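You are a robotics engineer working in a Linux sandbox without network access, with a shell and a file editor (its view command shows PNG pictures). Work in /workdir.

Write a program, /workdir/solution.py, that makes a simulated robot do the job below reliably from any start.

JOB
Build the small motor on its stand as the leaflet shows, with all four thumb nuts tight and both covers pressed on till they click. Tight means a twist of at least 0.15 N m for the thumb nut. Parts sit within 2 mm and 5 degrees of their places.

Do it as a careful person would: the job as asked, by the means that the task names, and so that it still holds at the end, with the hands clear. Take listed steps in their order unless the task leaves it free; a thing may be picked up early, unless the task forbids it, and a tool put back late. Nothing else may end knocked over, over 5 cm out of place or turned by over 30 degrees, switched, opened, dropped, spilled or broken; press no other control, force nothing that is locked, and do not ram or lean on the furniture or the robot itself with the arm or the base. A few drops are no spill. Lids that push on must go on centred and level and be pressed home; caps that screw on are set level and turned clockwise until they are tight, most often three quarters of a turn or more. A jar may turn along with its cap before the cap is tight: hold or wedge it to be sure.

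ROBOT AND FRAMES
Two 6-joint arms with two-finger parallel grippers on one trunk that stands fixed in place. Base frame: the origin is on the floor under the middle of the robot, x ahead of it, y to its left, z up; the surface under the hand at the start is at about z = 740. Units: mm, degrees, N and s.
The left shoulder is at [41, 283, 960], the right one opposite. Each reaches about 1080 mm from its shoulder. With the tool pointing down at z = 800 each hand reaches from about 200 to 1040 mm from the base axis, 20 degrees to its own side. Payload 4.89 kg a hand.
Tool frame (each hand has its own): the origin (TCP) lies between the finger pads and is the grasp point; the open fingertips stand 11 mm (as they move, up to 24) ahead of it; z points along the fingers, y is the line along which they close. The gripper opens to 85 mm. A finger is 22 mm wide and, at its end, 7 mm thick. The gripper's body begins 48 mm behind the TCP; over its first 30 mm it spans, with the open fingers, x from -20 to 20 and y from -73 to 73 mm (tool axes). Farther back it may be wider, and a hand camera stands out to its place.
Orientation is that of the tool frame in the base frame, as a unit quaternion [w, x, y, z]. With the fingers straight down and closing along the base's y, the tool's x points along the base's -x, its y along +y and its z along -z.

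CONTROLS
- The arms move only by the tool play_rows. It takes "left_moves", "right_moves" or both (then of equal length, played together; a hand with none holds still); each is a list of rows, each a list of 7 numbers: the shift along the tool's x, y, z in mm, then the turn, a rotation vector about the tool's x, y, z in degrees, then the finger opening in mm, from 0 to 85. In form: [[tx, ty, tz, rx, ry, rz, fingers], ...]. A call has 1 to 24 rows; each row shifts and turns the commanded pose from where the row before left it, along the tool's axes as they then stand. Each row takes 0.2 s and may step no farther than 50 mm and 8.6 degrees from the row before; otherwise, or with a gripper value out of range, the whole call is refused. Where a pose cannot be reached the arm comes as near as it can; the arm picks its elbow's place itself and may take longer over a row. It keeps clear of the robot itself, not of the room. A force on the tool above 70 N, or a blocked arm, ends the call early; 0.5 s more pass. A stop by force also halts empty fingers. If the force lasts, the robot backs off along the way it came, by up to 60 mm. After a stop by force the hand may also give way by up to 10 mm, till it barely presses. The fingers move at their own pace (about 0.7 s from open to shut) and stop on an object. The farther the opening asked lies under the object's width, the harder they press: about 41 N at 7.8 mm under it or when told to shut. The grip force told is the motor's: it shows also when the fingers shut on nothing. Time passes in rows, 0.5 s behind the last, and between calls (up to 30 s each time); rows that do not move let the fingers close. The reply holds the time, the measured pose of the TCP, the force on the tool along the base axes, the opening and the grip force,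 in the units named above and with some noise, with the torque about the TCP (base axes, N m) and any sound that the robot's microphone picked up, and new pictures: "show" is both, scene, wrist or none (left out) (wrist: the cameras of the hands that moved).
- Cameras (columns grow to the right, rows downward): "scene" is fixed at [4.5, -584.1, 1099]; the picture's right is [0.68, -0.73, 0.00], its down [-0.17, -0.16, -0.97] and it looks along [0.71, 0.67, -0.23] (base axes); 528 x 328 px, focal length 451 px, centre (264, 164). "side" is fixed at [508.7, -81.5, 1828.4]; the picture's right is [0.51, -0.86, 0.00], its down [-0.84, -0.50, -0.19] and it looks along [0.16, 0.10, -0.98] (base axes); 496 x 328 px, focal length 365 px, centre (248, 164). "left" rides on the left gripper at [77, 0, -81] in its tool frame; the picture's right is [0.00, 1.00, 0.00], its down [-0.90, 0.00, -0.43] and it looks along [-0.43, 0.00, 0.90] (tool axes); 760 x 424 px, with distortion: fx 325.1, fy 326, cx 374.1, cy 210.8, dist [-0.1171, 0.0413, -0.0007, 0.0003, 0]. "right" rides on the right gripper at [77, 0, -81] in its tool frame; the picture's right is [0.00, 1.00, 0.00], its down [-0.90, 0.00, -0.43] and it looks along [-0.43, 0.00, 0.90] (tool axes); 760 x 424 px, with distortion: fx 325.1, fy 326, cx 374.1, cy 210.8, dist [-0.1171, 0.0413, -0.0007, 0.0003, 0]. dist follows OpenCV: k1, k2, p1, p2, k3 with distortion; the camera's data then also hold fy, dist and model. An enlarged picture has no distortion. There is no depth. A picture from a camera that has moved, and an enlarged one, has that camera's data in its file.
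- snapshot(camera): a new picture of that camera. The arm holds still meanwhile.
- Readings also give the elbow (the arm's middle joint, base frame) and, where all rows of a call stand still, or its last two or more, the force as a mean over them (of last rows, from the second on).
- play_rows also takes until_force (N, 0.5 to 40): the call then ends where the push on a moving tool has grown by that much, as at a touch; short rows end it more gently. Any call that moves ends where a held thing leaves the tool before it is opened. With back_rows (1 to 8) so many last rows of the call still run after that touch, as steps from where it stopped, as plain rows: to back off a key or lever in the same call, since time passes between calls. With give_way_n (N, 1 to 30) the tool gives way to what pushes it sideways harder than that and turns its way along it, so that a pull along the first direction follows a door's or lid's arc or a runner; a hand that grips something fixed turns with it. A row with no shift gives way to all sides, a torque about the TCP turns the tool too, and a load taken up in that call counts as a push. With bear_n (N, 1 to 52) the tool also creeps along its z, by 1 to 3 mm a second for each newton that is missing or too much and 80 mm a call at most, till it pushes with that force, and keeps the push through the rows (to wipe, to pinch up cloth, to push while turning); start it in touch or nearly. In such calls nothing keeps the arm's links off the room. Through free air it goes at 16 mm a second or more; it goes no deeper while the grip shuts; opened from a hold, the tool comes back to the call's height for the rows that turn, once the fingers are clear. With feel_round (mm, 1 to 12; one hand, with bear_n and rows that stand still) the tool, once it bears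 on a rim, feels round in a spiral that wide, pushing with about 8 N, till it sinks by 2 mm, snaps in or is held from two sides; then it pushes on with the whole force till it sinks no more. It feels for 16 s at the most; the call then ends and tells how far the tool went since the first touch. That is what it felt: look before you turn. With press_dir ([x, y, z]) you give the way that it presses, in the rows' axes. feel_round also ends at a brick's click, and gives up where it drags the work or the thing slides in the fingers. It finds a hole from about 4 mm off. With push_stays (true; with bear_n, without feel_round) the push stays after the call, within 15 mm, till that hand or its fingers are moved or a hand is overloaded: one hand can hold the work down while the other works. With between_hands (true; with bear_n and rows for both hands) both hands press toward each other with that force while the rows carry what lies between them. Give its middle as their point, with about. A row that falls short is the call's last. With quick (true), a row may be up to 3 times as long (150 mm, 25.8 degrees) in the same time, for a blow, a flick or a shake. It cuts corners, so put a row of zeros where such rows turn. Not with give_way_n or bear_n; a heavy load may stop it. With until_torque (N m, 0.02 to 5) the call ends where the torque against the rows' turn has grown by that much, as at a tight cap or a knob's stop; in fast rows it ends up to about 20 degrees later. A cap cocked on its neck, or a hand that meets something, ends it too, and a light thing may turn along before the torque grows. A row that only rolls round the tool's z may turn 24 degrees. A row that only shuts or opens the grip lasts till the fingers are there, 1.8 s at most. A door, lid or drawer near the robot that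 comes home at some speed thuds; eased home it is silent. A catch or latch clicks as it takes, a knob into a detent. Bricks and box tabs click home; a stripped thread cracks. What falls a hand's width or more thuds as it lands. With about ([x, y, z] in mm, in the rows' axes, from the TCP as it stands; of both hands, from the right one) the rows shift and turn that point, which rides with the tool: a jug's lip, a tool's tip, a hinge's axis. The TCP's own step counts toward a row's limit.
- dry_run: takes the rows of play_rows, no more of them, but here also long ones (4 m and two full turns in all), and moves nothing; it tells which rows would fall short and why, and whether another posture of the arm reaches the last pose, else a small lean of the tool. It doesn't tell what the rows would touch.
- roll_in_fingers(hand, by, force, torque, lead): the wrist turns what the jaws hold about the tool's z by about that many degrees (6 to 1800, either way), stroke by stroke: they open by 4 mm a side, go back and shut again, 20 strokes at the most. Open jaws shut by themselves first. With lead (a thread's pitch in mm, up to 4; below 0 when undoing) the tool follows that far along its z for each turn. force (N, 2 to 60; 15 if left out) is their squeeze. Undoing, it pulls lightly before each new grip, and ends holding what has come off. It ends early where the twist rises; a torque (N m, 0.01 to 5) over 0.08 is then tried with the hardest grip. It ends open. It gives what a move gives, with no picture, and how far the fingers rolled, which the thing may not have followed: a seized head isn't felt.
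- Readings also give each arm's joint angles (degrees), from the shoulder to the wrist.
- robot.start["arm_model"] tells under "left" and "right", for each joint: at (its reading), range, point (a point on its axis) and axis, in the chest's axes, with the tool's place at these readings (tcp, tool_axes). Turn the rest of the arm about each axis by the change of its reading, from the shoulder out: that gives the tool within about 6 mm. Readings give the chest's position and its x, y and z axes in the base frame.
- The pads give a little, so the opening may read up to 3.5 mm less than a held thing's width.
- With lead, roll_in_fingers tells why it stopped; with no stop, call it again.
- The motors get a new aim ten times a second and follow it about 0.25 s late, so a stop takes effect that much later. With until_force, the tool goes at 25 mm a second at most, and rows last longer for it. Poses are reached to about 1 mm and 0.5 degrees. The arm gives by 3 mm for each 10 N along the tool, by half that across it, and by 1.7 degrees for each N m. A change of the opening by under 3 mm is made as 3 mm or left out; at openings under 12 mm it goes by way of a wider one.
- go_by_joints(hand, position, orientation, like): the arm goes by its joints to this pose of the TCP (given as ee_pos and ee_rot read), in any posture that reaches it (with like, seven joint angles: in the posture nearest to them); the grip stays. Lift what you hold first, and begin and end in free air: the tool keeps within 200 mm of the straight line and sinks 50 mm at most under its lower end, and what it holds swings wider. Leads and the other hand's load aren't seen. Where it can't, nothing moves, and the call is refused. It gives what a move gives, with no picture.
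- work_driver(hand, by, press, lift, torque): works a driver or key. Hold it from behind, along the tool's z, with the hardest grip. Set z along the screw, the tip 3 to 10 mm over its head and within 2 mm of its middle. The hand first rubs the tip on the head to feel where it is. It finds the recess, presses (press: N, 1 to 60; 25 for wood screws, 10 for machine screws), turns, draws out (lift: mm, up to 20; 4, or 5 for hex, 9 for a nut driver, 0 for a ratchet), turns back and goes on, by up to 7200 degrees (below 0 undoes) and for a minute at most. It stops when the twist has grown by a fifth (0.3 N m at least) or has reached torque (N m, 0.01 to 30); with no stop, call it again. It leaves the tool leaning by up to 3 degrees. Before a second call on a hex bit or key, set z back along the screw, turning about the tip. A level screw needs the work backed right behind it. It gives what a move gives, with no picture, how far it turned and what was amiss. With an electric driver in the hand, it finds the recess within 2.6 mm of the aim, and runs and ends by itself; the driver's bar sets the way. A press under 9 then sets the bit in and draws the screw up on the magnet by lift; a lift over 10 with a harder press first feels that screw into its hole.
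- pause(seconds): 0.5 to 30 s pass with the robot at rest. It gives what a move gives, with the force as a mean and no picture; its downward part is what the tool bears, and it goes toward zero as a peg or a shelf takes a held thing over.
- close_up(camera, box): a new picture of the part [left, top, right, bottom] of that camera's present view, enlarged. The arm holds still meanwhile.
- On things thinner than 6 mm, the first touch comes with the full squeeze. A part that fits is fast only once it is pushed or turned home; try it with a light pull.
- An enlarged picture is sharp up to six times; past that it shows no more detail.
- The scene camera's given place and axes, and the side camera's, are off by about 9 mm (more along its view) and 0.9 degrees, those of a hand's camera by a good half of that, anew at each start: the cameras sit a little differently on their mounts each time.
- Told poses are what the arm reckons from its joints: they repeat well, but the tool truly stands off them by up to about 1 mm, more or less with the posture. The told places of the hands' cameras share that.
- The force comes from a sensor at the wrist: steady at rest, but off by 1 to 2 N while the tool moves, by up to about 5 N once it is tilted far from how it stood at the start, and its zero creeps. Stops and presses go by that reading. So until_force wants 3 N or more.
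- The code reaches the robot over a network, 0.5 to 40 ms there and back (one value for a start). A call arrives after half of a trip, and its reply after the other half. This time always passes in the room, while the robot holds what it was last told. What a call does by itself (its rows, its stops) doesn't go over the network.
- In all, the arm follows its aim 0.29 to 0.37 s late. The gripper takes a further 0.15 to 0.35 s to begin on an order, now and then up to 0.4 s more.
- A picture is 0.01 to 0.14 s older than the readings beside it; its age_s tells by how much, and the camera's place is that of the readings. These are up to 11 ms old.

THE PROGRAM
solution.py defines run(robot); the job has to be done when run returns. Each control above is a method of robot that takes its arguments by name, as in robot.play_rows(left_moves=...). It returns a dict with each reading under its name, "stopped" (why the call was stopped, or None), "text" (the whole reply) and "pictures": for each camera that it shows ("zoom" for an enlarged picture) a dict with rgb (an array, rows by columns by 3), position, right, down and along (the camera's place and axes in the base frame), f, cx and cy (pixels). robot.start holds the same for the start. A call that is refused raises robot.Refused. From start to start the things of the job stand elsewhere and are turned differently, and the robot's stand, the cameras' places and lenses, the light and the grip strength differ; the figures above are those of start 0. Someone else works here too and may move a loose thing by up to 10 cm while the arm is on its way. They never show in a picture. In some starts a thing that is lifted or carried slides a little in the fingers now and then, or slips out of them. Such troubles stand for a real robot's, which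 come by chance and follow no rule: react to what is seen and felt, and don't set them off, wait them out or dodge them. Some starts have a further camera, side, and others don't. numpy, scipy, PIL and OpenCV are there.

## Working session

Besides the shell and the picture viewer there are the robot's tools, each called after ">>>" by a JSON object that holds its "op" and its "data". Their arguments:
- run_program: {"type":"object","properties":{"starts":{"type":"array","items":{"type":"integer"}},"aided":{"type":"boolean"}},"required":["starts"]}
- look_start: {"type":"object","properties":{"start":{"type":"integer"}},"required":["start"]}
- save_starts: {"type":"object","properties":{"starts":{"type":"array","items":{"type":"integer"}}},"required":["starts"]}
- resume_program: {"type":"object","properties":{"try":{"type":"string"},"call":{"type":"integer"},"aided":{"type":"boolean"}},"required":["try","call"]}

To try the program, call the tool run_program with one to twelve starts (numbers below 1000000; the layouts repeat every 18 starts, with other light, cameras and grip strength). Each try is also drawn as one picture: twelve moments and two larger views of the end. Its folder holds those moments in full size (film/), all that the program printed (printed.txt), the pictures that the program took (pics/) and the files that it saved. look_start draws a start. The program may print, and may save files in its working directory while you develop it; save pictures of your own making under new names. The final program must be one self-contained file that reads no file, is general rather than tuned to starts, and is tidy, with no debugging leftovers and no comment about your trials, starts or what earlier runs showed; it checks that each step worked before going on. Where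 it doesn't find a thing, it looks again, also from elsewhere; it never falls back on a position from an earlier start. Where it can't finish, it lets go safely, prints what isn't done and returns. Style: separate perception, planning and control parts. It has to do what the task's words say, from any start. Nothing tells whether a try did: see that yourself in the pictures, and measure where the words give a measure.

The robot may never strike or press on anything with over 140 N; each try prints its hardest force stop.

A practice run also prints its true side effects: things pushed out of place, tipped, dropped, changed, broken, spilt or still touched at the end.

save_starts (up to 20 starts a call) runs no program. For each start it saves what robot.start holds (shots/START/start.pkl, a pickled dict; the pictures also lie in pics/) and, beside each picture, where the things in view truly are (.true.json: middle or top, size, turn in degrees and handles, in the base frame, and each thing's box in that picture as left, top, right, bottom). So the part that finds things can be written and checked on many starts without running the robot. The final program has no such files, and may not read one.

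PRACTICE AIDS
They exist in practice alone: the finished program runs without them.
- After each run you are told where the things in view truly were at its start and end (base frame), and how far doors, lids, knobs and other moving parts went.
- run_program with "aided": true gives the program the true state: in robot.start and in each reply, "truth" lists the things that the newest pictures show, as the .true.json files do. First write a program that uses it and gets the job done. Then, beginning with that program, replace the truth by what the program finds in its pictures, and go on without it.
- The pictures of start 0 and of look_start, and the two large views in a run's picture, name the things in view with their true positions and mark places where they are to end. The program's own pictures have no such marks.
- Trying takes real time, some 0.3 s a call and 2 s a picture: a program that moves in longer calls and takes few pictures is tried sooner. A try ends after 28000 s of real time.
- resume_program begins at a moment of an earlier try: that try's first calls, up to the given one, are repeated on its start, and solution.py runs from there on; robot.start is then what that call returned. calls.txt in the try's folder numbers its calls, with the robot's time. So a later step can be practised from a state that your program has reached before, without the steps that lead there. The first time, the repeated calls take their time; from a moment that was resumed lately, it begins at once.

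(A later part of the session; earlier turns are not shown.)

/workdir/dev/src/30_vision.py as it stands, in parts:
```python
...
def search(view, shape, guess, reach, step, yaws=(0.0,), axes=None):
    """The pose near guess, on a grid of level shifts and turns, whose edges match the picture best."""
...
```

```bash
cd /workdir && grep -v "CHECK\|press\|on bench\|calibration" runs/032_start63/log.txt | cut -c1-210 | head -150
```

```text
[0] stand 0.96 <[802.  102.  784.4] r[ 0.  0. -4.]>
[8] pads <[-1.48 -0.41  0.67] r[0.61 0.26 0.12]> 0.99
[13] joint right <[-1.23 -0.41  0.75] r[0.6  0.16 0.2 ]> 0.86 <[801.43  99.95 786.85] r[ 0.    0.   -0.41]>
[21] pads <[-2.65 -2.38  0.81] r[-0.27  0.09 -0.01]> 1.00
[26] joint left <[-2.56 -2.59  0.91] r[-0.4   0.06 -0.  ]> 0.87 <[800.31  99.6  783.77] r[ 0.    0.   -0.21]>
[29] leaflet [242.54 -11.95 -44.4 ] -1.71
[31] post <[870.77 289.61 740.  ] r[ 0.    0.   -0.23]> parts ((rotor [797. 358.] 0.63) (bearing [733. 369.] 0.55) (stator [946. 407.] 0.75) (terminal block [755. 269.] 0.85) (bearing [906. 215.] 0.64) (termina
[31] plan terminal block FITS left lean 0.00 width 20.00 depth 11.00 tilt 0.00 0.00 <[754.94 268.73 778.12] r[ 0.    0.   40.81]> <[728.16  85.56 820.52] r[ 0.    0.   -0.21]> 16.79
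[38]  shut 20.10 [-0.3  0.2  1.4] [-0.54 -0.23 -0.47]
[39]  gripped [-0.07 -0.05  0.05  0.    0.    0.24] 0.64 200
[41]  load [ 0.14  0.06 -0.02  0.07  0.17 -0.06] 0.62 197
[42]  motor [ 0.   -0.14 -0.26  0.    0.    0.08] 0.58 479
[45]  load [ 0.25  0.1  -0.07 -0.    0.26  0.18] 0.56 195
[46]  motor [-0.31  0.01 -0.06  0.    0.    0.02] 0.81 32
[53]  above [-0.23  0.75 15.11] [-0.1  0.2 -0.5]
[54]    touch 3.00 [-0.23 -0.05 11.11] [-1.   0.2  0.4]
[55]    stage 9.30 [-0.13 -0.05  9.71] [-0.8 -0.2  0.2]
[56]    stage 4.50 [ 0.07 -0.15  4.81] [-0.3  0.5  0.4]
[57]    stage 1.50 [-0.23 -0.35  1.31] [-0.2 -0.4  0.7]
[60]  motor [-0.35 -0.26  0.2   0.    0.   -0.01] 0.77 600
[61]  seated [-0.21 -0.36  0.63] -0.26 0.82 196
[61] plan capacitor LAYS left lean 0.00 width 26.00 depth 17.00 tilt 0.00 0.00 <[781.04 436.16 773.01] r[  0.     0.   -88.34]> <[629.58 -99.78 773.01] r[ 0.  0. -0.]> 26.80
[68]  shut 25.80 [0.1 0.4 0.3] [ 0.12 -0.05 -0.26]
[69]  gripped [-0.02  0.14 -0.35  0.    0.   -0.19] 0.80 117
[70] TROUBLE capacitor it slipped out of the fingers at [638.46 -71.26 933.02] 
[73] looked [638.46 -71.26] missing (capacitor) clues ((capacitor [ 640. -168.  753.]) (capacitor [ 638. -168.  749.]))
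[80]  inspected capacitor [ 639.58 -167.98  753.  ] 3 views (<[ 629.01 -158.3   750.02] r[83.39 36.91 37.55]> 89.03 0.44 589 False)
[87]  inspected capacitor [ 637.85 -168.28  749.02] 3 views (<[ 628.93 -158.    750.37] r[83.14 38.63 36.09]> 89.66 0.44 589 False)
[89] looked [580.31 -50.4 ] missing (capacitor) clues ((capacitor [ 638. -168.  753.]) (capacitor [ 638. -168.  749.]))
[96]  inspected capacitor [ 638.42 -168.05  753.  ] 3 views (<[ 628.86 -158.07  750.26] r[82.79 39.3  35.04]> 89.75 0.44 589 False)
[98] looked [770.31 -40.4 ] missing (capacitor) clues ((capacitor [ 637. -165.  753.]) (capacitor [ 639. -166.  749.]))
[100] looked [ 780.31 -100.4 ] missing (capacitor) clues ((capacitor [ 644. -169.  753.]) (capacitor [ 638. -166.  749.]))
[102] looked [700.31  99.6 ] missing (capacitor) clues ((capacitor [ 640. -155.  750.]))
[109]  inspected capacitor [728.25 111.36 794.65] 3 views (<[718.89 106.62 799.75] r[ -0.28 -82.72  -0.3 ]> 97.28 0.50 406 False)
[111] looked [ 580.31 -340.4 ] missing (capacitor) clues ((capacitor [ 640. -167.  753.]) (capacitor [ 643. -164.  749.]))
[113] looked [ 770.31 -320.4 ] missing (capacitor) clues ((capacitor [ 644. -173.  753.]) (capacitor [ 640. -165.  749.]))
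[115] looked [ 930.31 -180.4 ] missing (capacitor) clues ()
[117] looked [580.31 249.6 ] missing (capacitor) clues ()
[119] looked [770.31 239.6 ] missing (capacitor) clues ()
[122] looked [780.31 299.6 ] missing (capacitor) clues ()
[125] looked [ 930.31 -420.4 ] missing (capacitor) clues ()
[128] looked [930.31 379.6 ] missing (capacitor) clues ()
[131] looked [ 740.31 -600.4 ] missing (capacitor) clues ()
[134] looked [770.31 519.6 ] missing (capacitor) clues ()
[136] looked [580.31 539.6 ] missing (capacitor) clues ()
[138] looked [930.31 619.6 ] missing (capacitor) clues ()
[140] looked [740.31 799.6 ] missing (capacitor) clues ()
[142] looked [740.67 799.71] missing (capacitor) clues ()
[144] looked [740.31 799.6 ] missing (capacitor) clues ()
[146] looked [930.31 619.6 ] missing (capacitor) clues ()
[148] looked [770.31 519.6 ] missing (capacitor) clues ()
[150] looked [580.31 539.6 ] missing (capacitor) clues ()
[156]  inspected capacitor [728.25 111.36 794.65] 3 views (<[720.42 111.37 799.18] r[ 44.25 -42.9  -82.46]> 124.15 0.57 448 False)
[158] looked [930.31 379.6 ] missing (capacitor) clues ()
[160] looked [780.31 299.6 ] missing (capacitor) clues ()
[162] looked [770.31 239.6 ] missing (capacitor) clues ()
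[164] looked [580.31 249.6 ] missing (capacitor) clues ()
[166] looked [700.31  99.6 ] missing (capacitor) clues ((capacitor [ 640. -154.  749.]))
[174]  inspected capacitor [ 639.95 -154.27  748.98] 3 views (<[ 628.91 -158.08  750.25] r[83.17 38.05 37.2 ]> 89.33 0.37 594 True)
[174]   -> (<[ 627.79 -158.43  749.  ] r[84.15 37.72 37.72]> 90.00 False)
[174] plan capacitor LAYS right lean 0 width 26.00 depth 12 tilt 90.00 90.00 <[ 637.49 -167.08  767.01] r[-0.    0.   48.28]> <[629.58 -99.78 767.01] r[0. 0. 0.]> 0.49
[181]  shut 25.80 [ 0.5 -0.1  0. ] [ 0.57 -0.22  0.17]
[182]  gripped [ 0.15  0.06 -0.36  0.    0.07  0.  ] 0.35 110
[184]  load [-0.2  -0.14 -0.14 -0.01  0.07  0.17] 0.75 110
[187]  set down [ 0.02  0.03 -0.07] [0.2 0.1 0.6]
[196]  inspected capacitor [629.58 -99.78 751.45] 3 views (<[630.88 -85.76 749.89] r[ -0.95 126.69 127.62]> 90.42 0.59 556 True)
[196]   -> (<[629.76 -86.11 749.  ] r[   0.34 -127.13 -127.13]> 90.00 False)
[196] plan capacitor LAYS right lean -40 width 26.00 depth 7.00 tilt 90.00 15.61 <[ 629.88 -109.23  767.28] r[ 31.19  31.36 -85.71]> <[614.7  -99.78 769.61] r[  0.   -34.39   0.  ]> 8.30
[203]  shut 25.80 [ 0.8 -0.8  0.5] [-0.62 -0.11  0.05]
[204]  gripped [-0.19 -0.4   0.73  0.   -0.02  0.  ] 1.00 42
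[207]  load [-0.12 -0.04 -0.02  0.    0.   -0.04] 1.00 42
[210]  set down [-0.61  0.02 -0.77] [0.7 0.5 0.8]
[219]  inspected capacitor [629.58 -99.78 757.39] 3 views (<[624.01 -97.55 740.93] r[-0.1  -1.06 90.14]> 0.96 0.59 572 True)
[219]   -> (<[622.72 -98.04 740.  ] r[-0.   -0.   90.14]> 0.00 True)
[219] plan capacitor FITS left lean 0.00 width 18.00 depth 12.00 tilt 0.00 0.00 <[622.72 -98.04 778.39] r[  0.    -0.   -89.86]> <[728.25 111.36 820.79] r[ 0.    0.   89.79]> 19.07
[227]  shut 18.00 [0.2 0.1 0.6] [ 0.17 -0.   -0.25]
[228]  gripped [-0.26 -0.2   0.12  0.    0.    0.24] 0.63 110
[231]  load [-0.3  -0.06 -0.1  -0.    0.29  0.48] 0.85 109
[232]  motor [-0.69 -0.05  0.12  0.    0.   -0.08] 0.80 796
[235]  load [-0.03 -0.01  0.07  0.02 -0.23  0.31] 0.69 114
[236]  motor [-0.52 -0.36 -0.15  0.    0.    0.03] 0.65 601
[241]  above [-0.26 -0.08 14.5 ] [-0.1  0.8  0.8]
[242]    stage 9.30 [-0.16 -0.08  9.4 ] [-0.5  0.1  0.8]
[243]    stage 4.50 [-0.16  0.12  4.3 ] [-0.1  0.3  0.9]
[244]    stage 1.50 [-0.16 -0.08  1.6 ] [-0.3 -0.1  0.9]
[247]  motor [-0.61  0.04  0.13  0.    0.   -0.08] 0.83 767
[248]  seated [ 0.05 -0.19 -0.34] 0.20 0.68 122
[248] plan terminal box lid FITS left lean 0.00 width 28.60 depth 16.00 tilt 0.00 0.00 <[680.77 458.23 773.82] r[ 0.    0.   23.36]> <[728.21  99.86 823.22] r[ 0.    0.   89.79]> 10.80
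[255]  shut 28.60 [-0.1  0.1  1.8] [ 0.48 -0.63  0.24]
[256]  gripped [-0.01 -0.08  0.16  0.    0.    0.12] 0.64 177
[258]  load [-0.26  0.07  0.06 -0.11 -0.41  0.05] 0.75 176
[259]  motor [-0.49  0.01  0.05  0.    0.   -0.06] 0.84 745
[262]  load [-0.21  0.07 -0.04 -0.02 -0.34  0.1 ] 0.83 176
[263]  motor [-0.56 -0.2  -0.18  0.    0.    0.04] 0.66 564
[267] TRIAL B first [ 0.06 -0.34  8.19] [0.4 1.  1. ] mid ([ 0.06 -0.64  7.39] [1.3 0.3 0.1]) end [-0.04 -0.64  4.39] [0.4 0.6 0.4] free [-0.7 -0.6  0.4]
[270]  load [-0.2   0.06 -0.04 -0.01 -0.33  0.15] 0.82 176
[271]  motor [-0.45 -0.53 -0.18  0.    0.    0.17] 0.62 560
[276] TRIAL C first [ 0.64 -0.49  7.76] [0.7 0.5 1.5] mid ([-0.06  0.31  2.36] [ 0.2 -0.1  2.4]) end [-0.06  0.31  2.36] [ 0.2 -0.1  2.4] free [-0.3 -0.3  0.2]
[279]  load [-0.18  0.08 -0.03 -0.   -0.35  0.13] 0.81 176
[280]  motor [-0.72 -0.33 -0.15  0.    0.    0.12] 0.64 562
[284] TRIAL A first [-0.73  0.22  8.01] [ 0.4 -0.3  1.3] mid ([-0.13 -0.38  5.81] [ 1.5 -0.1  0.3]) end [-0.33 -0.28  5.71] [ 2.7 -1.2  1.8] free [-0.3  0.1  0.7]
[287]  load [-0.19  0.06 -0.04  0.01 -0.34  0.18] 0.81 176
[288]  motor [-0.76 -0.45 -0.3   0.    0.    0.21] 0.67 564
[292] TRIAL B first [-0.47 -0.18  8.42] [0.  0.  1.4] mid ([ 0.53 -0.48  7.02] [ 1.4  0.  -0.1]) end [ 0.33 -0.28  5.22] [-0.7 -0.5  0.3] free [-0.2  0.3  0.7]
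[295]  load [-0.17  0.08 -0.04 -0.   -0.33  0.14] 0.83 176
[296]  motor [-0.26 -0.34 -0.16  0.    0.    0.31] 0.67 565
[301] TRIAL C first [-0.51  0.83  8.1 ] [-0.2 -0.5  1.6] mid ([-0.01 -0.67  1.4 ] [-0.3  0.5  1.3]) end [-0.01 -0.67  1.4 ] [-0.3  0.5  1.3] free [-0.7 -0.1  0.4]
[304]  load [-0.18  0.06 -0.03 -0.   -0.3   0.21] 0.82 176
[305]  motor [-0.69 -0.4  -0.08  0.    0.    0.37] 0.65 558
[311] TRIAL A first [-0.66 -0.38  7.83] [0.3 0.8 0.9] mid ([-0.66 -0.28  7.83] [ 1.5 -1.   1.6]) end [-0.66 -0.18  7.83] [ 1.  -0.1  0.2] free [-0.8 -0.3  1.3]
[314]  load [-0.21  0.08 -0.04  0.01 -0.36  0.14] 0.83 176
[315]  motor [-0.3  -0.49 -0.28  0.    0.    0.34] 0.68 565
[321] TRIAL B first [0.38 1.2  7.49] [-0.2  0.1  0.5] mid ([-0.12  0.9   7.49] [ 1.6 -0.8  2.4]) end [-0.02  0.9   7.59] [0.6 0.1 1.1] free [-0.4 -0.2  0.7]
[324]  load [-0.18  0.11 -0.07  0.01 -0.37  0.04] 0.84 176
[325]  motor [-0.39 -0.22 -0.19  0.    0.    0.35] 0.73 564
[330] TRIAL C first [-0.85  0.28  8.07] [ 0.3 -0.3  1. ] mid ([ 0.15 -0.92  1.17] [ 0.5 -0.1  1.9]) end [ 0.15 -0.92  1.17] [ 0.5 -0.1  1.9] free [-1.   0.4  0.6]
[333]  load [-0.19  0.1  -0.05 -0.04 -0.38  0.13] 0.84 176
[334]  motor [-0.32 -0.6  -0.27  0.    0.    0.46] 0.67 563
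[338] TRIAL - first [ 0.19 -0.35  4.26] [ 0.1 -0.1 -0.4] mid None end [ 0.19 -0.35  4.26] [ 0.1 -0.1 -0.4] free [-0.5  0.3  0.6]
[341]  load [-0.14  0.09 -0.07 -0.03 -0.32  0.14] 0.82 176
[342]  motor [-0.48 -0.4  -0.28  0.    0.    0.36] 0.66 564
[347] TRIAL A first [-0.28  0.24  8.66] [ 0.3 -0.2  1. ] mid ([0.12 0.24 4.16] [ 1.5 -0.7 -0.1]) end [0.12 0.24 4.16] [ 1.5 -0.7 -0.1] free [-0.5 -0.1  0.5]
[350]  load [-0.29  0.11  0.01 -0.03 -0.41  0.02] 0.72 176
[351]  motor [-0.8   0.11  0.28  0.    0.    0.15] 0.82 750
[354]  load [-0.2   0.09 -0.06  0.   -0.35  0.12] 0.82 176
[355]  motor [-0.48 -0.14 -0.18  0.    0.    0.22] 0.69 562
[356]  above [-0.26  0.01 12.41] [-0.3  0.1  0.8]
[357]    stage 7.00 [-0.26 -0.19  7.21] [-1.1  0.   0.8]
[357]    stage 7.50 [-0.26 -0.19  7.21] [-1.1  0.   0.8]
[358]    stage 4.50 [-0.06 -0.39  4.11] [-0.6 -0.2  1.4]
[361]  motor [-0.59  0.01  0.24  0.    0.    0.14] 0.84 749
[362]  seated [ 0.04 -0.65  1.52] 0.11 0.99 273
[372]  shield Fit(values=array([-0.69,  0.05,  0.12,  0.11,  0.02,  0.21]), support=0.8900662251655629, count=755, pose=<<run_path>.Pose object at 0x7f2ecdf01a30>)
[373]  motor [-0.62 -0.    0.    0.    0.    0.19] 0.86 755
[374]  seated [ 0.19  0.1  -0.21] 0.08 0.95 357
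[375] END real 1962.25 cpu 195.83
```

```bash
cd /workdir && grep -h "TROUBLE\|DOUBT\|REJECT" runs/029*/log.txt runs/030*/log.txt | sed 's/^\[[0-9]*\] //; s/ at \[.*//' | sort | uniq -c | sort -rn; python - <<'EOF'
import glob,re,collections
c=collections.defaultdict(list)
for f in glob.glob('runs/029*/log.txt')+glob.glob('runs/030*/log.txt'):
    kind=None;n=0
    for l in open(f):
        m=re.search(r'plan (.*?) (FITS|LAYS)',l)
        if m:
            if kind and n: c[kind].append(n)
            kind=m[1];n=0
        if '  above ' in l: n+=1
    if kind and n: c[kind].append(n)
for k,v in c.items(): print(k,sorted(collections.Counter(v).items()))
EOF
```

```text
     11 TROUBLE capacitor something was in the way
      8 TROUBLE terminal box lid it didn't click
      5 TROUBLE terminal box lid it isn't where it was
      5 DOUBT terminal box lid
      4 TROUBLE encoder cover dropped by the test
      3 TROUBLE rear end shield dropped by the test
      2 TROUBLE thumb nut dropped by the test
      2 TROUBLE terminal box lid it slipped out of the fingers
      2 TROUBLE terminal block it isn't where it was
      2 TROUBLE stator dropped by the test
      2 TROUBLE rotor dropped by the test
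      2 TROUBLE capacitor it slipped out of the fingers
      2 TROUBLE bearing dropped by the test
      1 TROUBLE thumb nut it isn't where it was
      1 TROUBLE thumb nut it doesn't get tight
      1 TROUBLE terminal box lid the fingers missed it
      1 TROUBLE terminal box lid dropped by the test
      1 TROUBLE terminal block dropped by the test
      1 TROUBLE spacer sleeve it slipped out of the fingers
      1 TROUBLE rotor it slipped out of the fingers
      1 TROUBLE rear end shield it slipped out of the fingers
      1 TROUBLE encoder wheel it slipped out of the fingers
      1 TROUBLE encoder wheel it isn't where it was
      1 TROUBLE encoder cover it slipped out of the fingers
      1 TROUBLE encoder cover it isn't where it was
      1 TROUBLE capacitor it has slid in the fingers
      1 TROUBLE capacitor dropped by the test
      1 REJECT nut
terminal block [(1, 23), (4, 1)]
capacitor [(1, 22), (2, 1)]
terminal box lid [(1, 25)]
bearing [(1, 39), (2, 1)]
stator [(1, 20)]
rotor [(1, 20)]
rear end shield [(1, 20)]
spacer sleeve [(1, 79)]
thumb nut [(1, 77)]
encoder wheel [(1, 19)]
encoder cover [(1, 19)]
```

```bash
cd /workdir; ls; ls dev dev/src dev/old; du -sh .; wc -l dev/src/*; ls runs | tail -30
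```

```text
dev
pics
runs
shots
solution.py
start0
v
dev:
a1.py
base.py
build.py
cal0.py
cal1.py
cal2.py
cal_left.pkl
dbg.py
dbg0.py
dims.py
dims2.py
e1.py
ed.py
ends.py
fd.py
leaflets.pkl
lib.py
lies.pkl
lies2.pkl
lint.py
map_013_start2.pkl
map_016_start1.pkl
map_016_start10.pkl
map_016_start13.pkl
map_016_start3.pkl
map_016_start5.pkl
mont.py
nuts.py
nuts2.py
old
pm.py
probe.py
rep.py
seq.py
smoke.py
src
stands.py
t_cal.py
t_cap.py
t_col.py
t_det.py
t_ik.py
t_insp.py
t_l2.py
t_l3.py
t_lf.py
t_lie.py
t_mod.py
t_mod2.py
t_mod3.py
t_none.py
t_nut.py
t_p2.py
t_plan.py
t_plan2.py
t_post.py
t_res.py
t_show.py
t_slid.py
t_st2.py
t_st3.py
t_stray.py
t_sv.py
t_sv2.py
t_sv3.py
t_v.py
truth.py
which.py
x1.py
x10.py
x11.py
x12.py
x13.py
x14.py
x2.py
x3.py
x4.py
x5.py
x6.py
x7.py
x8.py
x9.py

dev/old:
final_031.py
src_016
src_020
src_021
src_021b
src_022
src_026
src_028
src_031

dev/src:
10_geometry.py
20_models.py
30_vision.py
35_detect.py
36_fallen.py
40_planning.py
45_rescue.py
50_control.py
60_scout.py
70_build.py
932M	.
   221 dev/src/10_geometry.py
   223 dev/src/20_models.py
   229 dev/src/30_vision.py
   272 dev/src/35_detect.py
   163 dev/src/36_fallen.py
   348 dev/src/40_planning.py
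   181 dev/src/45_rescue.py
   272 dev/src/50_control.py
   294 dev/src/60_scout.py
   332 dev/src/70_build.py
  2535 total
029_start40
029_start41
030_start42
030_start43
030_start44
030_start45
030_start46
030_start47
030_start48
030_start49
030_start50
030_start51
030_start52
030_start53
031_start54
031_start55
031_start56
031_start57
031_start58
031_start59
031_start60
031_start61
031_start62
031_start63
031_start64
031_start65
032_start38
032_start43
032_start54
032_start63
```

```bash
cd /workdir; cat dev/src/50_control.py; cat dev/src/40_planning.py
```

```text
# =================================================================================================
# Control: one arm with its gripper and camera
# =================================================================================================

STILL = np.zeros(6)


class Trouble(Exception):
    """A step went wrong in a way that may be put right."""


class Stuck(Exception):
    """The job can't go on."""


@dataclass
class Load:
    """A part in the fingers."""
    kind: Kind
    grip: Grip
    source: Pose  # where it was taken from
    gripped: Pose  # its pose in the tool frame when it was gripped, or when it last slid
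    view: View  # the picture of it then
    support: float  # how well its edges matched that picture
    doubtful: bool = False  # whether it has slid, or met the bench early


class Arm:
    def __init__(self, robot, side):
        self.robot, self.side = robot, side
        self.lens = robot.start["pictures"][side]
        self.mount = Pose()  # the camera's true pose against its told one
        self.bias = np.zeros(3)  # the TCP as the camera's data tell it, against the arm's reading
        self.stand = None  # the stand as this arm sees it
        self.load = None
        self.snaps = 0  # how many snaps were heard
        self.chance = np.random.default_rng(0)
        self.take(robot.start)
        self.opening = min(self.width, 85.0)
        self.view(self.lens)

    def take(self, reply):
        w, x, y, z = reply[f"{self.side}_ee_rot"]
        self.reading = Pose(reply[f"{self.side}_ee_pos"], Rotation.from_quat([x, y, z, w]).as_matrix())
        self.force = vec(*reply[f"{self.side}_ft_force"])
        self.torque = vec(*reply[f"{self.side}_wrist_torque"])
        self.width = reply[f"{self.side}_width"]
        self.snaps += any(sound in reply["text"].partition("heard:")[2] for sound in ("snap", "click"))
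        return reply

    @property
    def tool(self):
        return self.reading.shifted(self.bias)

    @property
    def level(self):
        """The bench top's height as this arm sees it."""
        return self.stand.p[2] - STAND_HEIGHT

    def above(self, tool):
        return self.tool.p[2] - tool.p[2]

    # ---- moving

    def play(self, rows, **options):
        """Plays rows of shift, turn and perhaps opening; returns why they were stopped, or None."""
        for first in range(0, len(rows), 24):
            moves = [[float(v) for v in (*row, self.opening)[:7]] for row in rows[first:first + 24]]
            stopped = self.take(self.robot.play_rows(**{f"{self.side}_moves": moves}, **options))["stopped"]
            if self.load and (self.width < self.load.grip.width - 6 or "left the tool" in (stopped or "")):
                self.load = None
                raise Trouble("it slipped out of the fingers")
            if stopped:
                return stopped
        return None

    def wait(self, rows=2, **options):
        return self.play([STILL] * rows, **options)

    def move(self, *targets, step=45.0, rest=1, **options):
        """Moves the tool through free air straight from target to target, by at most step mm a row."""
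        here, rows = self.tool, []
        for target in targets:
            distance = np.linalg.norm(target.p - here.p)
            for pose in way(self.side, here, target, lambda swing: int(max(distance / step, swing / 8.4)) + 1):
                rows.append(row_between(here, pose))
                here = pose
        stopped = self.play(rows + [STILL] * rest, **options)
        if stopped and np.linalg.norm(self.tool.p - here.p) > 2.5:
            raise Trouble("something was in the way")

    def shift(self, shift, step=45.0, **options):
        """Shifts the commanded pose along the base axes, whatever the tool bears against."""
        count = int(np.linalg.norm(shift) / step) + 1
        return self.play([np.concatenate([self.tool.R.T @ shift / count, np.zeros(3)])] * count, **options)

    def descend(self, target, clear):
        """Goes down to a target, and feels its way over the last so many mm."""
        if self.above(target) > clear + 10:
            self.move(target.raised(clear), step=30, rest=0)
        self.move(target, step=5, until_force=8)

    def rise(self):
        if self.tool.p[2] < HOVER_Z - 3:
            self.shift(UP * (HOVER_Z - self.tool.p[2]), 30)

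    def settle(self, target, within=0.35, tries=6):
        """The joints move in small steps, so the tool is nudged until it happens to stand close enough."""
        for k in range(tries):
            miss = target.p - self.tool.p
            twist = turn_vector(self.tool.R.T @ target.R)
            if np.linalg.norm(miss) > 6 or np.linalg.norm(twist) > 4:
                raise Trouble("the arm doesn't get there")
            if np.hypot(*miss[:2]) < within and abs(miss[2]) < 1.0 and np.linalg.norm(twist) < 0.4:
                return
            gain, dither = (1.0, 0.0) if k == 0 else (0.6, 0.06)
            twist = gain * twist + dither * self.chance.normal(size=3)
            self.play([np.concatenate([gain * self.tool.R.T @ miss, twist])])

    def set_opening(self, opening, rest=0):
        self.opening, self.load = float(np.clip(opening, 0, 85)), None
        self.wait(1 + rest)

    def grasp(self, grip, pose, standing):
        """Shuts the fingers on a part, and sees how it lies between them."""
        kind = grip.kind
        self.set_opening(0)
        note(" shut", self.width, self.force, self.tool.p - grip.tool(pose).p)
        if abs(self.width - grip.width) > 3.5:
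            self.set_opening(grip.opening)
            raise Trouble("the fingers missed it")
        held = self.tool.inverse() @ pose
        held = kind.around(held.apply(kind.middle) * (1, 0, 1) + (0, grip.aside, 0), squared(held.R, 1, kind in BOXES))
        spread = (1, 0.3, 0.4, 0, 0, 1.5 * bool(kind.period)) if standing else (1.2, 0.3, 1.2, 0, 1, 0)
        view = self.look_at(hull(kind, self.tool @ held), 10)
        fit = fit_in_hand(view, kind, held, grip.pivot, spread)
        note(" gripped", fit.values, fit.support, fit.count)
        grip.held = fit.pose
        self.load = Load(kind, grip, pose, fit.pose, view, fit.support)

    # ---- working by feel

    def lower(self, distance, step, force):
        """Goes straight down; returns whether it met something with that force."""
        return self.shift(-UP * distance, step, until_force=force) is not None

    def touch_down(self, tool):
        """Goes down till the load bears on something, at about this pose."""
        try:
            self.descend(tool.raised(6), 70)
        except Trouble:
            if self.load is None:
                raise
        else:
            self.lower(12, 1.5, 4)

    def slide_home(self, tool, seat, feel_round):
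        """Lowers the load from over its seat's entry, pushing a little harder where it catches; is it home?"""
        forces = list(seat.pushes)
        floor = seat.rest - (5 if seat.firm else 0)
        for height, step in ((max(seat.entry - 3, floor), 1.5), (seat.rest + 3, 4.0), (floor, 1.5)):
            while self.above(tool) > height + 0.8 and self.lower(self.above(tool) - height, step, forces[0]):
                note("   touch", forces[0], self.tool.p - tool.p, self.force)
                if self.above(tool) < seat.rest + seat.slack:
                    return self.above(tool) > seat.rest - 3
                if len(forces) > 1:
                    forces.pop(0)
                elif feel_round:
                    feel_round = False
                    self.wait(3, bear_n=8, feel_round=3, press_dir=[float(v) for v in -self.tool.R[2]])
                    note("   felt round", self.tool.p - tool.p, self.force)
                else:
                    return False
            note("   stage", height, self.tool.p - tool.p, self.force)
        return seat.rest - 3 < self.above(tool) < seat.rest + seat.slack

    def press(self, limit, through=None):
        """Presses straight down, harder step by step, till something snaps or the push has reached the limit.

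        Where two fingertips bear apart, the hand rolls so that their push goes through the given point.
        """
        free_force, free_torque, snaps, steps = self.force, self.torque, self.snaps, [STILL]
        R = self.tool.R
        self.lower(18, 1.5, 4)
        for _ in range(16):
            force, torque = self.force - free_force, self.torque - free_torque
            note("   press", force, torque, self.tool.p, self.snaps - snaps)
            if self.snaps > snaps or force[2] > limit - 2:
                break
            push = UP * min(max(force[2], 0) + 11, limit)
            roll = 0.0 if through is None else 1.6 * (torque - np.cross(through - self.tool.p, push) / 1000) @ R[:, 0]
            steps.append(vec(*R.T @ ((force - push) * (0.12, 0.12, 0.36)), np.clip(roll, -2, 2), 0, 0))
            self.play(steps[-1:])
        lowest = self.tool
        self.play([-np.sum(steps, 0) / 3] * 3)
        return lowest

    def screw(self, stroke, angle, step, twist, hard):
        """Turns a nut clockwise, swing by swing; returns whether it withstood so many N m.

        A light grip does for a nut that runs free, but slides round one that bears. One that withstands the
        twist gets a little more for good measure.
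        """
        wide = self.opening
        for swing in stroke.swings(angle, step):
            free, yaw = self.torque[2], hand_yaw(self.tool.R)
            self.set_opening(0 if hard else stroke.grip.width - 3.5)
            if abs(self.width - stroke.grip.width) > 3:
                self.set_opening(wide)
                raise Trouble("the fingers missed it")
            stopped = self.play(stroke.rows(swing, step), until_torque=min(twist, 0.18))
            note("   swing", swing, "yaw", hand_yaw(self.tool.R), stopped and stopped[:14], self.force, self.torque, free, self.width)
            if stopped and any(self.twist_on(stroke) - free > twist for _ in range(8)):
                self.twist_on(stroke)
                self.set_opening(wide)
                return True
            self.opening = wide
            self.play([STILL] + stroke.rows(-max(wrap(yaw - hand_yaw(self.tool.R) - 170) + 170, 0.1), 24.0))
        return False

    def twist_on(self, stroke):
        """Turns a little farther and tells the twist that then stays."""
        self.play(stroke.rows(2.5, 2.5))
        note("   on", self.force, self.torque)
        return self.torque[2]

    def comes_off(self):
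        """Whether what lies between the fingers follows a light pull; it is left where it was."""
        wide, start = self.opening, self.tool
        self.set_opening(0)
        fast = self.shift(UP * 4, 0.5, until_force=4)
        self.move(start, step=2)
        self.set_opening(wide)
        return not fast

    # ---- looking

    def view(self, picture):
        view = View(picture, self.mount)
        view.tool = view.told @ CAMERA_MOUNT.inverse()
        view.screens = [(Shape([], hand_solids(self.width)[:8]), view.tool)]
        self.bias = view.tool.p - self.reading.p
        return view

    def snapshot(self):
        return self.view(self.robot.snapshot(camera=self.side)["pictures"][self.side])

    def close_up(self, box):
        return self.view(self.robot.close_up(camera=self.side, box=[int(v) for v in box])["pictures"]["zoom"])

    def overview(self):
        return self.close_up((140, 0, 620, 268))

    def present_view(self):
        """The camera as it now stands, without a new picture."""
        view = View(self.lens)
        view.pose = self.tool @ CAMERA_MOUNT @ self.mount
        return view

    def faces(self, point):
        view = self.present_view()
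        return view.shows(view.project(point), 15)

    def look_at(self, points, margin=6.0):
        """An enlarged picture that shows these points and so many mm around them."""
        view = self.present_view()
        pixels, size = view.project(points), vec(*view.rgb.shape[1::-1])
        low, high = pixels.min(0), pixels.max(0)
        share = np.clip(((high - low + 2 * margin * view.scale(np.mean(points, 0))) / size).max(), 1 / 5.5, 0.95)
        corner = np.clip((low + high - share * size) / 2, 0, size - share * size)
        return self.close_up([*corner, *(corner + share * size)])

# =================================================================================================
# Planning: where the parts go, what the arms reach, and how to hold a part
# =================================================================================================

@dataclass(eq=False)
class Seat:
    """A part's place in the stand's frame."""
    kind: Kind
    at: tuple
    entry: float  # how far above its place the part first meets the motor
    rest: float = 0.0  # how far above its place the fingers leave it
    firm: bool = True  # whether it is lowered till it bears; a push on the terminal box tips the loose shield
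    pushes: tuple = (4.0, 8.0, 14.0)  # the forces tried in turn where it catches
    slack: float = 2.2  # how far short of its rest it may stay
    depth: float = np.inf  # how far below its top there is room for the fingertips
    yaw: float = 0.0
    clarity: float = 0.48  # the least share of its edges that a picture shows where they belong

    def pose(self, stand, yaw=0.0):
        return stand @ upright(self.at, self.yaw + yaw)

    def middle(self, stand):
        """Where the middle of a part that lies in the seat is to be expected."""
        return self.pose(stand).apply(self.kind.middle + UP * self.rest / 2)

    def allows(self, height):
        return -2.5 < height < max(self.rest + 2.8, 3.5)

    def holds(self, pose, stand):
        """Whether a part at this pose lies in the seat."""
        off = self.pose(stand).inverse() @ pose
        return (np.hypot(*off.p[:2]) < 2.5 and self.allows(off.p[2]) and off.tilt < 4.5
                and not (self.kind.period and abs(wrap(off.yaw, self.kind.period)) > 5))


CROSSWISE = [RODS[k] for k in (0, 2, 1, 3)]
SEATS = [Seat(BLOCK, (BOX_X, -14.3, -3.5), 12.3, 1.5, False, (3.0, 5.0), depth=11.0, yaw=-90.0),
         Seat(CAPACITOR, (BOX_X, 11.5, -3.5), 12.3, 1.5, False, (3.0, 5.0), depth=12.0, yaw=-90.0),
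         Seat(LID, (BOX_X, 0, 0.5), 10.0, 4.5, False, (3.0,), slack=5.0, yaw=-90.0, clarity=0.66),
         Seat(BEARING, (0, 0, 0), 7.5, 3.8, False, slack=1.5, depth=5.0),
         Seat(STATOR, (0, 0, 0), 3.0, slack=1.3),
         Seat(ROTOR, (0, 0, -30), 42.0),
         Seat(BEARING, (0, 0, 64.3), 38.0),
         Seat(SHIELD, (0, 0, 60.6), 32.5, pushes=(4.0, 6.0)),
         *[Seat(SLEEVE, (*at, 71.6), 24.5) for at in CROSSWISE],
         *[Seat(NUT, (*at, 83.6), 12.5, 4.4) for at in CROSSWISE],
         Seat(WHEEL, (0, 0, 84.5), 18.0),
         Seat(COVER, (0, 0, 71.6), 12.5, 2.5)]

SIDES = {"left": 1.0, "right": -1.0}
UPPER_ARM, FOREARM, WRIST_OFFSET, WRIST_LINK, WRIST_TO_TCP = 425.0, 392.0, 134.0, 100.0, 242.0


def arm_posture(side, tool):
    """For a tool pose: the reach to spare, the wrist's roll, and points along the forearm and wrist."""
    sign = SIDES[side]
    shoulder = vec(60, 420 * sign, 960)
    wrist = tool.p - WRIST_TO_TCP * tool.R[:, 2]
    d = wrist - shoulder
    bearing = np.arctan2(d[1], d[0]) + sign * np.arcsin(min(WRIST_OFFSET / np.hypot(d[0], d[1]), 1))
    left = vec(-np.sin(bearing), np.cos(bearing), 0)
    link = unit(np.cross(tool.R[:, 2], left))
    bend = wrist - WRIST_LINK * link
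    end = bend + sign * WRIST_OFFSET * left
    span = np.linalg.norm(end - shoulder)
    along = (end - shoulder) / span
    foot = (span ** 2 + UPPER_ARM ** 2 - FOREARM ** 2) / (2 * span)
    elbow = shoulder + foot * along + np.sqrt(max(UPPER_ARM ** 2 - foot ** 2, 0)) * np.cross(along, left)
    roll = np.degrees(np.arctan2(-link @ tool.R[:, 1], -link @ tool.R[:, 0]))
    knots = [elbow, end, bend, wrist, tool.p - 150 * tool.R[:, 2]]
    links = np.vstack([np.linspace(a, b, n) for a, b, n in zip(knots, knots[1:], (12, 5, 4, 4))])
    return UPPER_ARM + FOREARM - span, roll, links


def reaches(side, tool, spare=6.0):
    margin, roll, _ = arm_posture(side, tool)
    return margin >= spare and abs(roll) <= 166


@functools.lru_cache(None)
def hand_points(opening):
    """Points over the outside of the hand, in the tool frame."""
    points = []
    for k, solid in enumerate(hand_solids(opening)):
        spacing = 5.5 if k < 6 else 10.0
        for z in np.linspace(solid.low, solid.high, int((solid.high - solid.low) / (1.8 * spacing)) + 2):
            if isinstance(solid, Tube):
                points.append(ring(solid.radius, z)[::4, :3])
            else:
                points += [frame(solid.half_x, solid.half_y, z, solid.at, spacing=spacing)[:, :3], solid.hull()]
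    return np.unique(np.vstack(points).round(1), axis=0)


def lowest_of_hand(tool, opening):
    return tool.apply(hand_points(round(opening)))[:, 2].min()


def clearance(side, tool, opening, obstacles, enough=25.0):
    """The least distance from the hand and the arm to the obstacles."""
    points, links = hand_points(round(opening)), arm_posture(side, tool)[2]
    hand = tool.apply(points)
    least = min(enough, hand[points[:, 2] < -12, 2].min() - TABLE_Z - 3, links[:, 2].min() - TABLE_Z - 58)
    for shape, pose in obstacles:
        least = min(least, shape.distance(pose.local(links)).min() - 55)
        if shape.distance(pose.local(tool.p - 45 * tool.R[:, 2])) < 125 + least:
            least = min(least, shape.distance(pose.local(hand)).min())
    return least


def way(side, a, b, count):
    """Tool poses from a to b, turning the way round that the wrist's range allows."""
    yaws = [hand_yaw(pose.R) for pose in (a, b)]
    leans = [turn(z=-yaw) @ pose.R for yaw, pose in zip(yaws, (a, b))]
    swing = wrap(yaws[1] - yaws[0])
    roll = arm_posture(side, b)[1] - arm_posture(side, a)[1]
    swing += 360 * round((roll - swing) / 360)
    tip = turn_vector(leans[1] @ leans[0].T)
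    count = count(np.hypot(abs(swing) + np.linalg.norm(tip) / 2, np.linalg.norm(tip))) if callable(count) else count
    return [Pose(a.p + s * (b.p - a.p), turn(z=yaws[0] + s * swing) @ turn(*(s * tip)) @ leans[0])
            for s in np.arange(1, count + 1) / count]


def passable(side, a, b, opening, obstacles):
    """Whether the hand can go straight from one pose to another."""
    return all(reaches(side, pose, 1.0) and clearance(side, pose, opening, obstacles, 6.0) > 5
               for pose in way(side, a, b, 8)[:-1])


def row_between(a, b):
    """The row that takes the tool from pose a to pose b."""
    return np.concatenate([a.local(b.p), turn_vector(a.R.T @ b.R)]).round(4)


CARRY_Z = 900.0  # a carried part's foot passes above all that stands on the bench
HOVER_Z = 928.0  # and so do an empty hand's tips, with its TCP at this height


@dataclass
class Grip:
    """A way to hold a part: the part's pose in the tool frame, and its width between the pads."""
    side: str
    lean: float
    held: Pose
    width: float
    depth: float
    kind: Kind = None
    play: float = 14.0  # how much wider than the part the fingers open on their way to it
    aside: float = 0.0  # how far the part's middle lies off the middle between the pads

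    @property
    def opening(self):
        return min(self.width + self.play, 85.0)

    @property
    def pivot(self):
        """How far ahead of the TCP the middle of the pads' hold lies."""
        return fingertip(self.width) - self.depth / 2

    def tool(self, part_pose):
        return part_pose @ self.held.inverse()

    def over(self, part_pose):
        """The tool's pose with the fingertips just clear of the part's top."""
        tool = self.tool(part_pose)
        return tool.raised(self.kind.highest(part_pose) - lowest_of_hand(tool, self.width) + 6)

    def aloft(self, part_pose):
        """The tool's pose with the part lifted for carrying."""
        lowest = self.kind.lowest(part_pose) if self.kind else part_pose.p[2]
        return self.tool(part_pose.raised(max(CARRY_Z - lowest, 12.0)))


def make_grip(side, top, depth, width, yaw=0.0, lean=0.0, aside=0.0):
    """A grip from above on a thing as high as top, the hand turned by yaw against it and shifted aside."""
    R, offset = hand_down(yaw, lean), min(6.0, lean / 3) + aside
    height = top - depth + (11 - offset) * np.sin(np.radians(lean))
    return Grip(side, lean, Pose(UP * height - R @ vec(offset, 0, fingertip(width)), R).inverse(), width, depth)


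def grips_on(kind, side, lean, depth):
    for yaw in (0, 90, 180, 270) if kind.period else (0,):
        width = kind.widths[0 if yaw % 180 or not kind.period else 1]
        for aside in (0.0, -4.0, 4.0) if kind in (BLOCK, CAPACITOR) else (0.0,):
            grip = make_grip(side, kind.height, min(depth, kind.depth), width, yaw, lean, aside)
            yield replace(grip, kind=kind), abs(aside) / 2 + (width - min(kind.widths)) / 4 * (kind is LID)


LEANS = (0.0, 4.0, 8.0, 14.0, 22.0, 30.0, 36.0, 44.0)
ANY_YAW = np.arange(-165, 166, 15)


def stance_cost(grip, part_pose, obstacles, opening, least=2.0):
    """How awkward it is to hold a part at this pose, coming from above; None if it can't be done."""
    low, high = grip.tool(part_pose), grip.aloft(part_pose)
    if not (reaches(grip.side, low) and reaches(grip.side, high, 3.0)):
        return None
    room = clearance(grip.side, low, opening, obstacles)
    if room >= least:
        room = min(room, clearance(grip.side, high, opening, obstacles) + 10)
    if room < least or (room < 24 and any(clearance(grip.side, low.raised(lift), opening, obstacles, 2.0) < least / 2
                                          for lift in (20, 40, 60, 80))):
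        return None
    return 60 / (room + 1) + abs(hand_yaw(low.R)) / 45 + 30 / (arm_posture(grip.side, low)[0] + 5)


def best_stance(grip, part_pose, yaws, obstacles, opening):
    """Of the part's pose turned by each of the yaws, the least awkward: (cost, pose), or None."""
    best, poses = None, [part_pose.nudged(vec(0, 0, 0, 0, 0, yaw)) for yaw in yaws]
    for pose in sorted(poses, key=lambda p: abs(hand_yaw(grip.tool(p).R))):
        if best is None or abs(hand_yaw(grip.tool(pose).R)) / 45 + 2.3 < best[0]:
            cost = stance_cost(grip, pose, obstacles, opening)
            if cost is not None and (best is None or cost < best[0]):
                best = (cost, pose)
    return best


@dataclass
class Plan:
    """One hand takes a part from source to goal; a round part counts as turned so as to suit the grip."""
    part: Part
    grip: Grip
    source: Pose
    goal: Pose
    cost: float
    fits: bool = False  # whether the goal is the part's seat
    taker: Grip = None  # the other hand's grip, if the goal is in the air and that hand takes the part over


def plan_carry(part, goal, goal_yaws, obstacles, depth=np.inf, leans=LEANS):
    """The best way for one hand to take a part to the goal, turned by one of goal_yaws; None if there is none."""
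    best, source_yaws = None, (0.0,) if part.kind.period else ANY_YAW - part.pose.yaw
    for lean, side in itertools.product(leans, SIDES):
        if best is not None and lean / 2 + 4.6 > best.cost:
            break
        for grip, penalty in grips_on(part.kind, side, lean, depth):
            end = best_stance(grip, goal, goal_yaws, obstacles, min(grip.width + 8, 85))
            start = end and best_stance(grip, part.pose, source_yaws, obstacles, grip.opening)
            if start:
                cost = start[0] + end[0] + lean / 2 + penalty
                if (best is None or cost < best.cost) and passable(side, grip.aloft(start[1]), grip.aloft(end[1]),
                                                                   grip.width, obstacles):
                    best = Plan(part, grip, start[1], end[1], cost)
    return best


def plan_fitting(part, seat, stand, obstacles, leans=LEANS):
    yaws = np.arange(0, 360, seat.kind.period) if seat.kind.period else ANY_YAW
    plan = plan_carry(part, seat.pose(stand).raised(seat.rest), yaws, obstacles, seat.depth, leans)
    return plan and replace(plan, fits=True)


def free_spots(radius, near, stand, obstacles, count=6):
    """Places on the bench with room for a part of this radius and for the fingers round it, the handiest first."""
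    points = np.array([stand.apply((x, y, 8 - STAND_HEIGHT)) for x in range(-170, 81, 10)
                       for y in range(-380, 381, 10)])
    room = np.min([shape.distance(pose.local(points + UP * z)) for shape, pose in obstacles for z in (0, 45)], 0)
    room -= radius
    merit = np.minimum(room, 70) - np.linalg.norm((points - near)[:, :2], axis=1) / 6
    spots = []
    for k in np.argsort(-merit):
        if room[k] > 25 and len(spots) < count and all(np.linalg.norm(points[k] - spot) > 55 for spot in spots):
            spots.append(points[k])
    return [vec(*spot[:2], TABLE_Z) for spot in spots]


def plan_relay(part, seat, stand, obstacles):
    """A way to bring a part to a place on the bench from which an upright hand can fit it; or None."""
    best = None
    for spot in free_spots(part.kind.radius, vec(680, 0, TABLE_Z), stand, obstacles):
        first = plan_carry(part, upright(spot), ANY_YAW[1::2], obstacles)
        second = first and plan_fitting(Part(part.kind, first.goal), seat, stand, obstacles, LEANS[:4])
        if second:
            first.cost += second.cost
            if best is not None:
                return min(best, first, key=lambda plan: plan.cost)
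            best = first
    return best


def plan_press(top, sides, obstacles):
    """The grip of shut fingers on a top face, and the face's pose turned to suit it; None if out of reach."""
    for lean, side in itertools.product(LEANS[:4], sides):
        grip = make_grip(side, 0.0, 0.0, 0.0, 0.0, lean)
        stance = best_stance(grip, top, ANY_YAW, obstacles, 0.0)
        if stance:
            return grip, stance[1]
    return None


LID_POINT, RIM_POINT = vec(BOX_X, 0, 28.5), vec(18, 0, 7.5)


def lid_press_pose(stand, yaw, lean):
    """The wide-open hand with one fingertip on the lid and the other on the far rim of the bearing's seat."""
    span = RIM_POINT - LID_POINT
    R = turn(y=np.degrees(np.arctan2(-span[2], span[0]))) @ hand_down(yaw, lean)
    lift = 11 * abs(np.sin(np.radians(lean)))
    return stand @ Pose(LID_POINT + 45.5 * unit(span) + UP * lift - R[:, 2] * fingertip(85.0), R)


def plan_lid_press(stand, sides):
    """(side, yaw, lean) for that press, or None."""
    for lean, side, way_round in itertools.product((0.0, 4.0, 8.0), sides, (-1, 1)):
        yaw, tip = 90 * way_round * SIDES[side], -lean * way_round
        tool = lid_press_pose(stand, yaw, tip)
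        if reaches(side, tool, 8.0) and reaches(side, tool.raised(HOVER_Z - tool.p[2]), -25.0):
            return side, yaw, tip
    return None


@dataclass
class Stroke:
    """One clockwise swing of the hand about a nut's axis."""
    grip: Grip
    first: float
    last: float

    def pace(self, step):
        """The degrees a row; only a mere roll may go fast."""
        return min(step, 8.4 if self.grip.lean else 24.0)

    def swings(self, angle, step):
        """An angle in swings that each fit into one call."""
        longest = min(self.first - self.last - 4, 23.5 * self.pace(step))
        return [min(longest, angle - done) for done in np.arange(0, angle - 1, longest)]

    def rows(self, angle, step):
        """Rows that swing the hand clockwise by an angle."""
        count = int(np.ceil(abs(angle) / self.pace(step)))
        return [row_between(*(self.grip.tool(upright((0, 0, 0), yaw)) for yaw in (0.0, -angle / count)))] * count


def plan_stroke(axis, sides, obstacles):
    """The longest swing about a seated nut; far from the robot the hand has to lean and swings less far."""
    best, best_merit = None, 0.0
    for lean, side in itertools.product((0.0, 5.0, 9.0, 14.0, 20.0), sides):
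        grip = make_grip(side, NUT.height, 7.5, NUT.widths[0], 0.0, lean)
        yaws = np.arange(162, -163, -9) - arm_posture(side, grip.tool(upright(axis)))[1]
        tools = [grip.tool(upright(axis, yaw)) for yaw in yaws]
        free = [reaches(side, tool, 4.0) and clearance(side, tool, grip.width + 9, obstacles) > 1.5 for tool in tools]
        for (run,) in ndimage.find_objects(ndimage.label(free)[0]):
            stroke = Stroke(grip, yaws[run.start], yaws[run.stop - 1])
            if stroke.first - stroke.last - 3 * lean > best_merit:
                best, best_merit = stroke, stroke.first - stroke.last - 3 * lean
        if best_merit > 200:
            break
    return best
```

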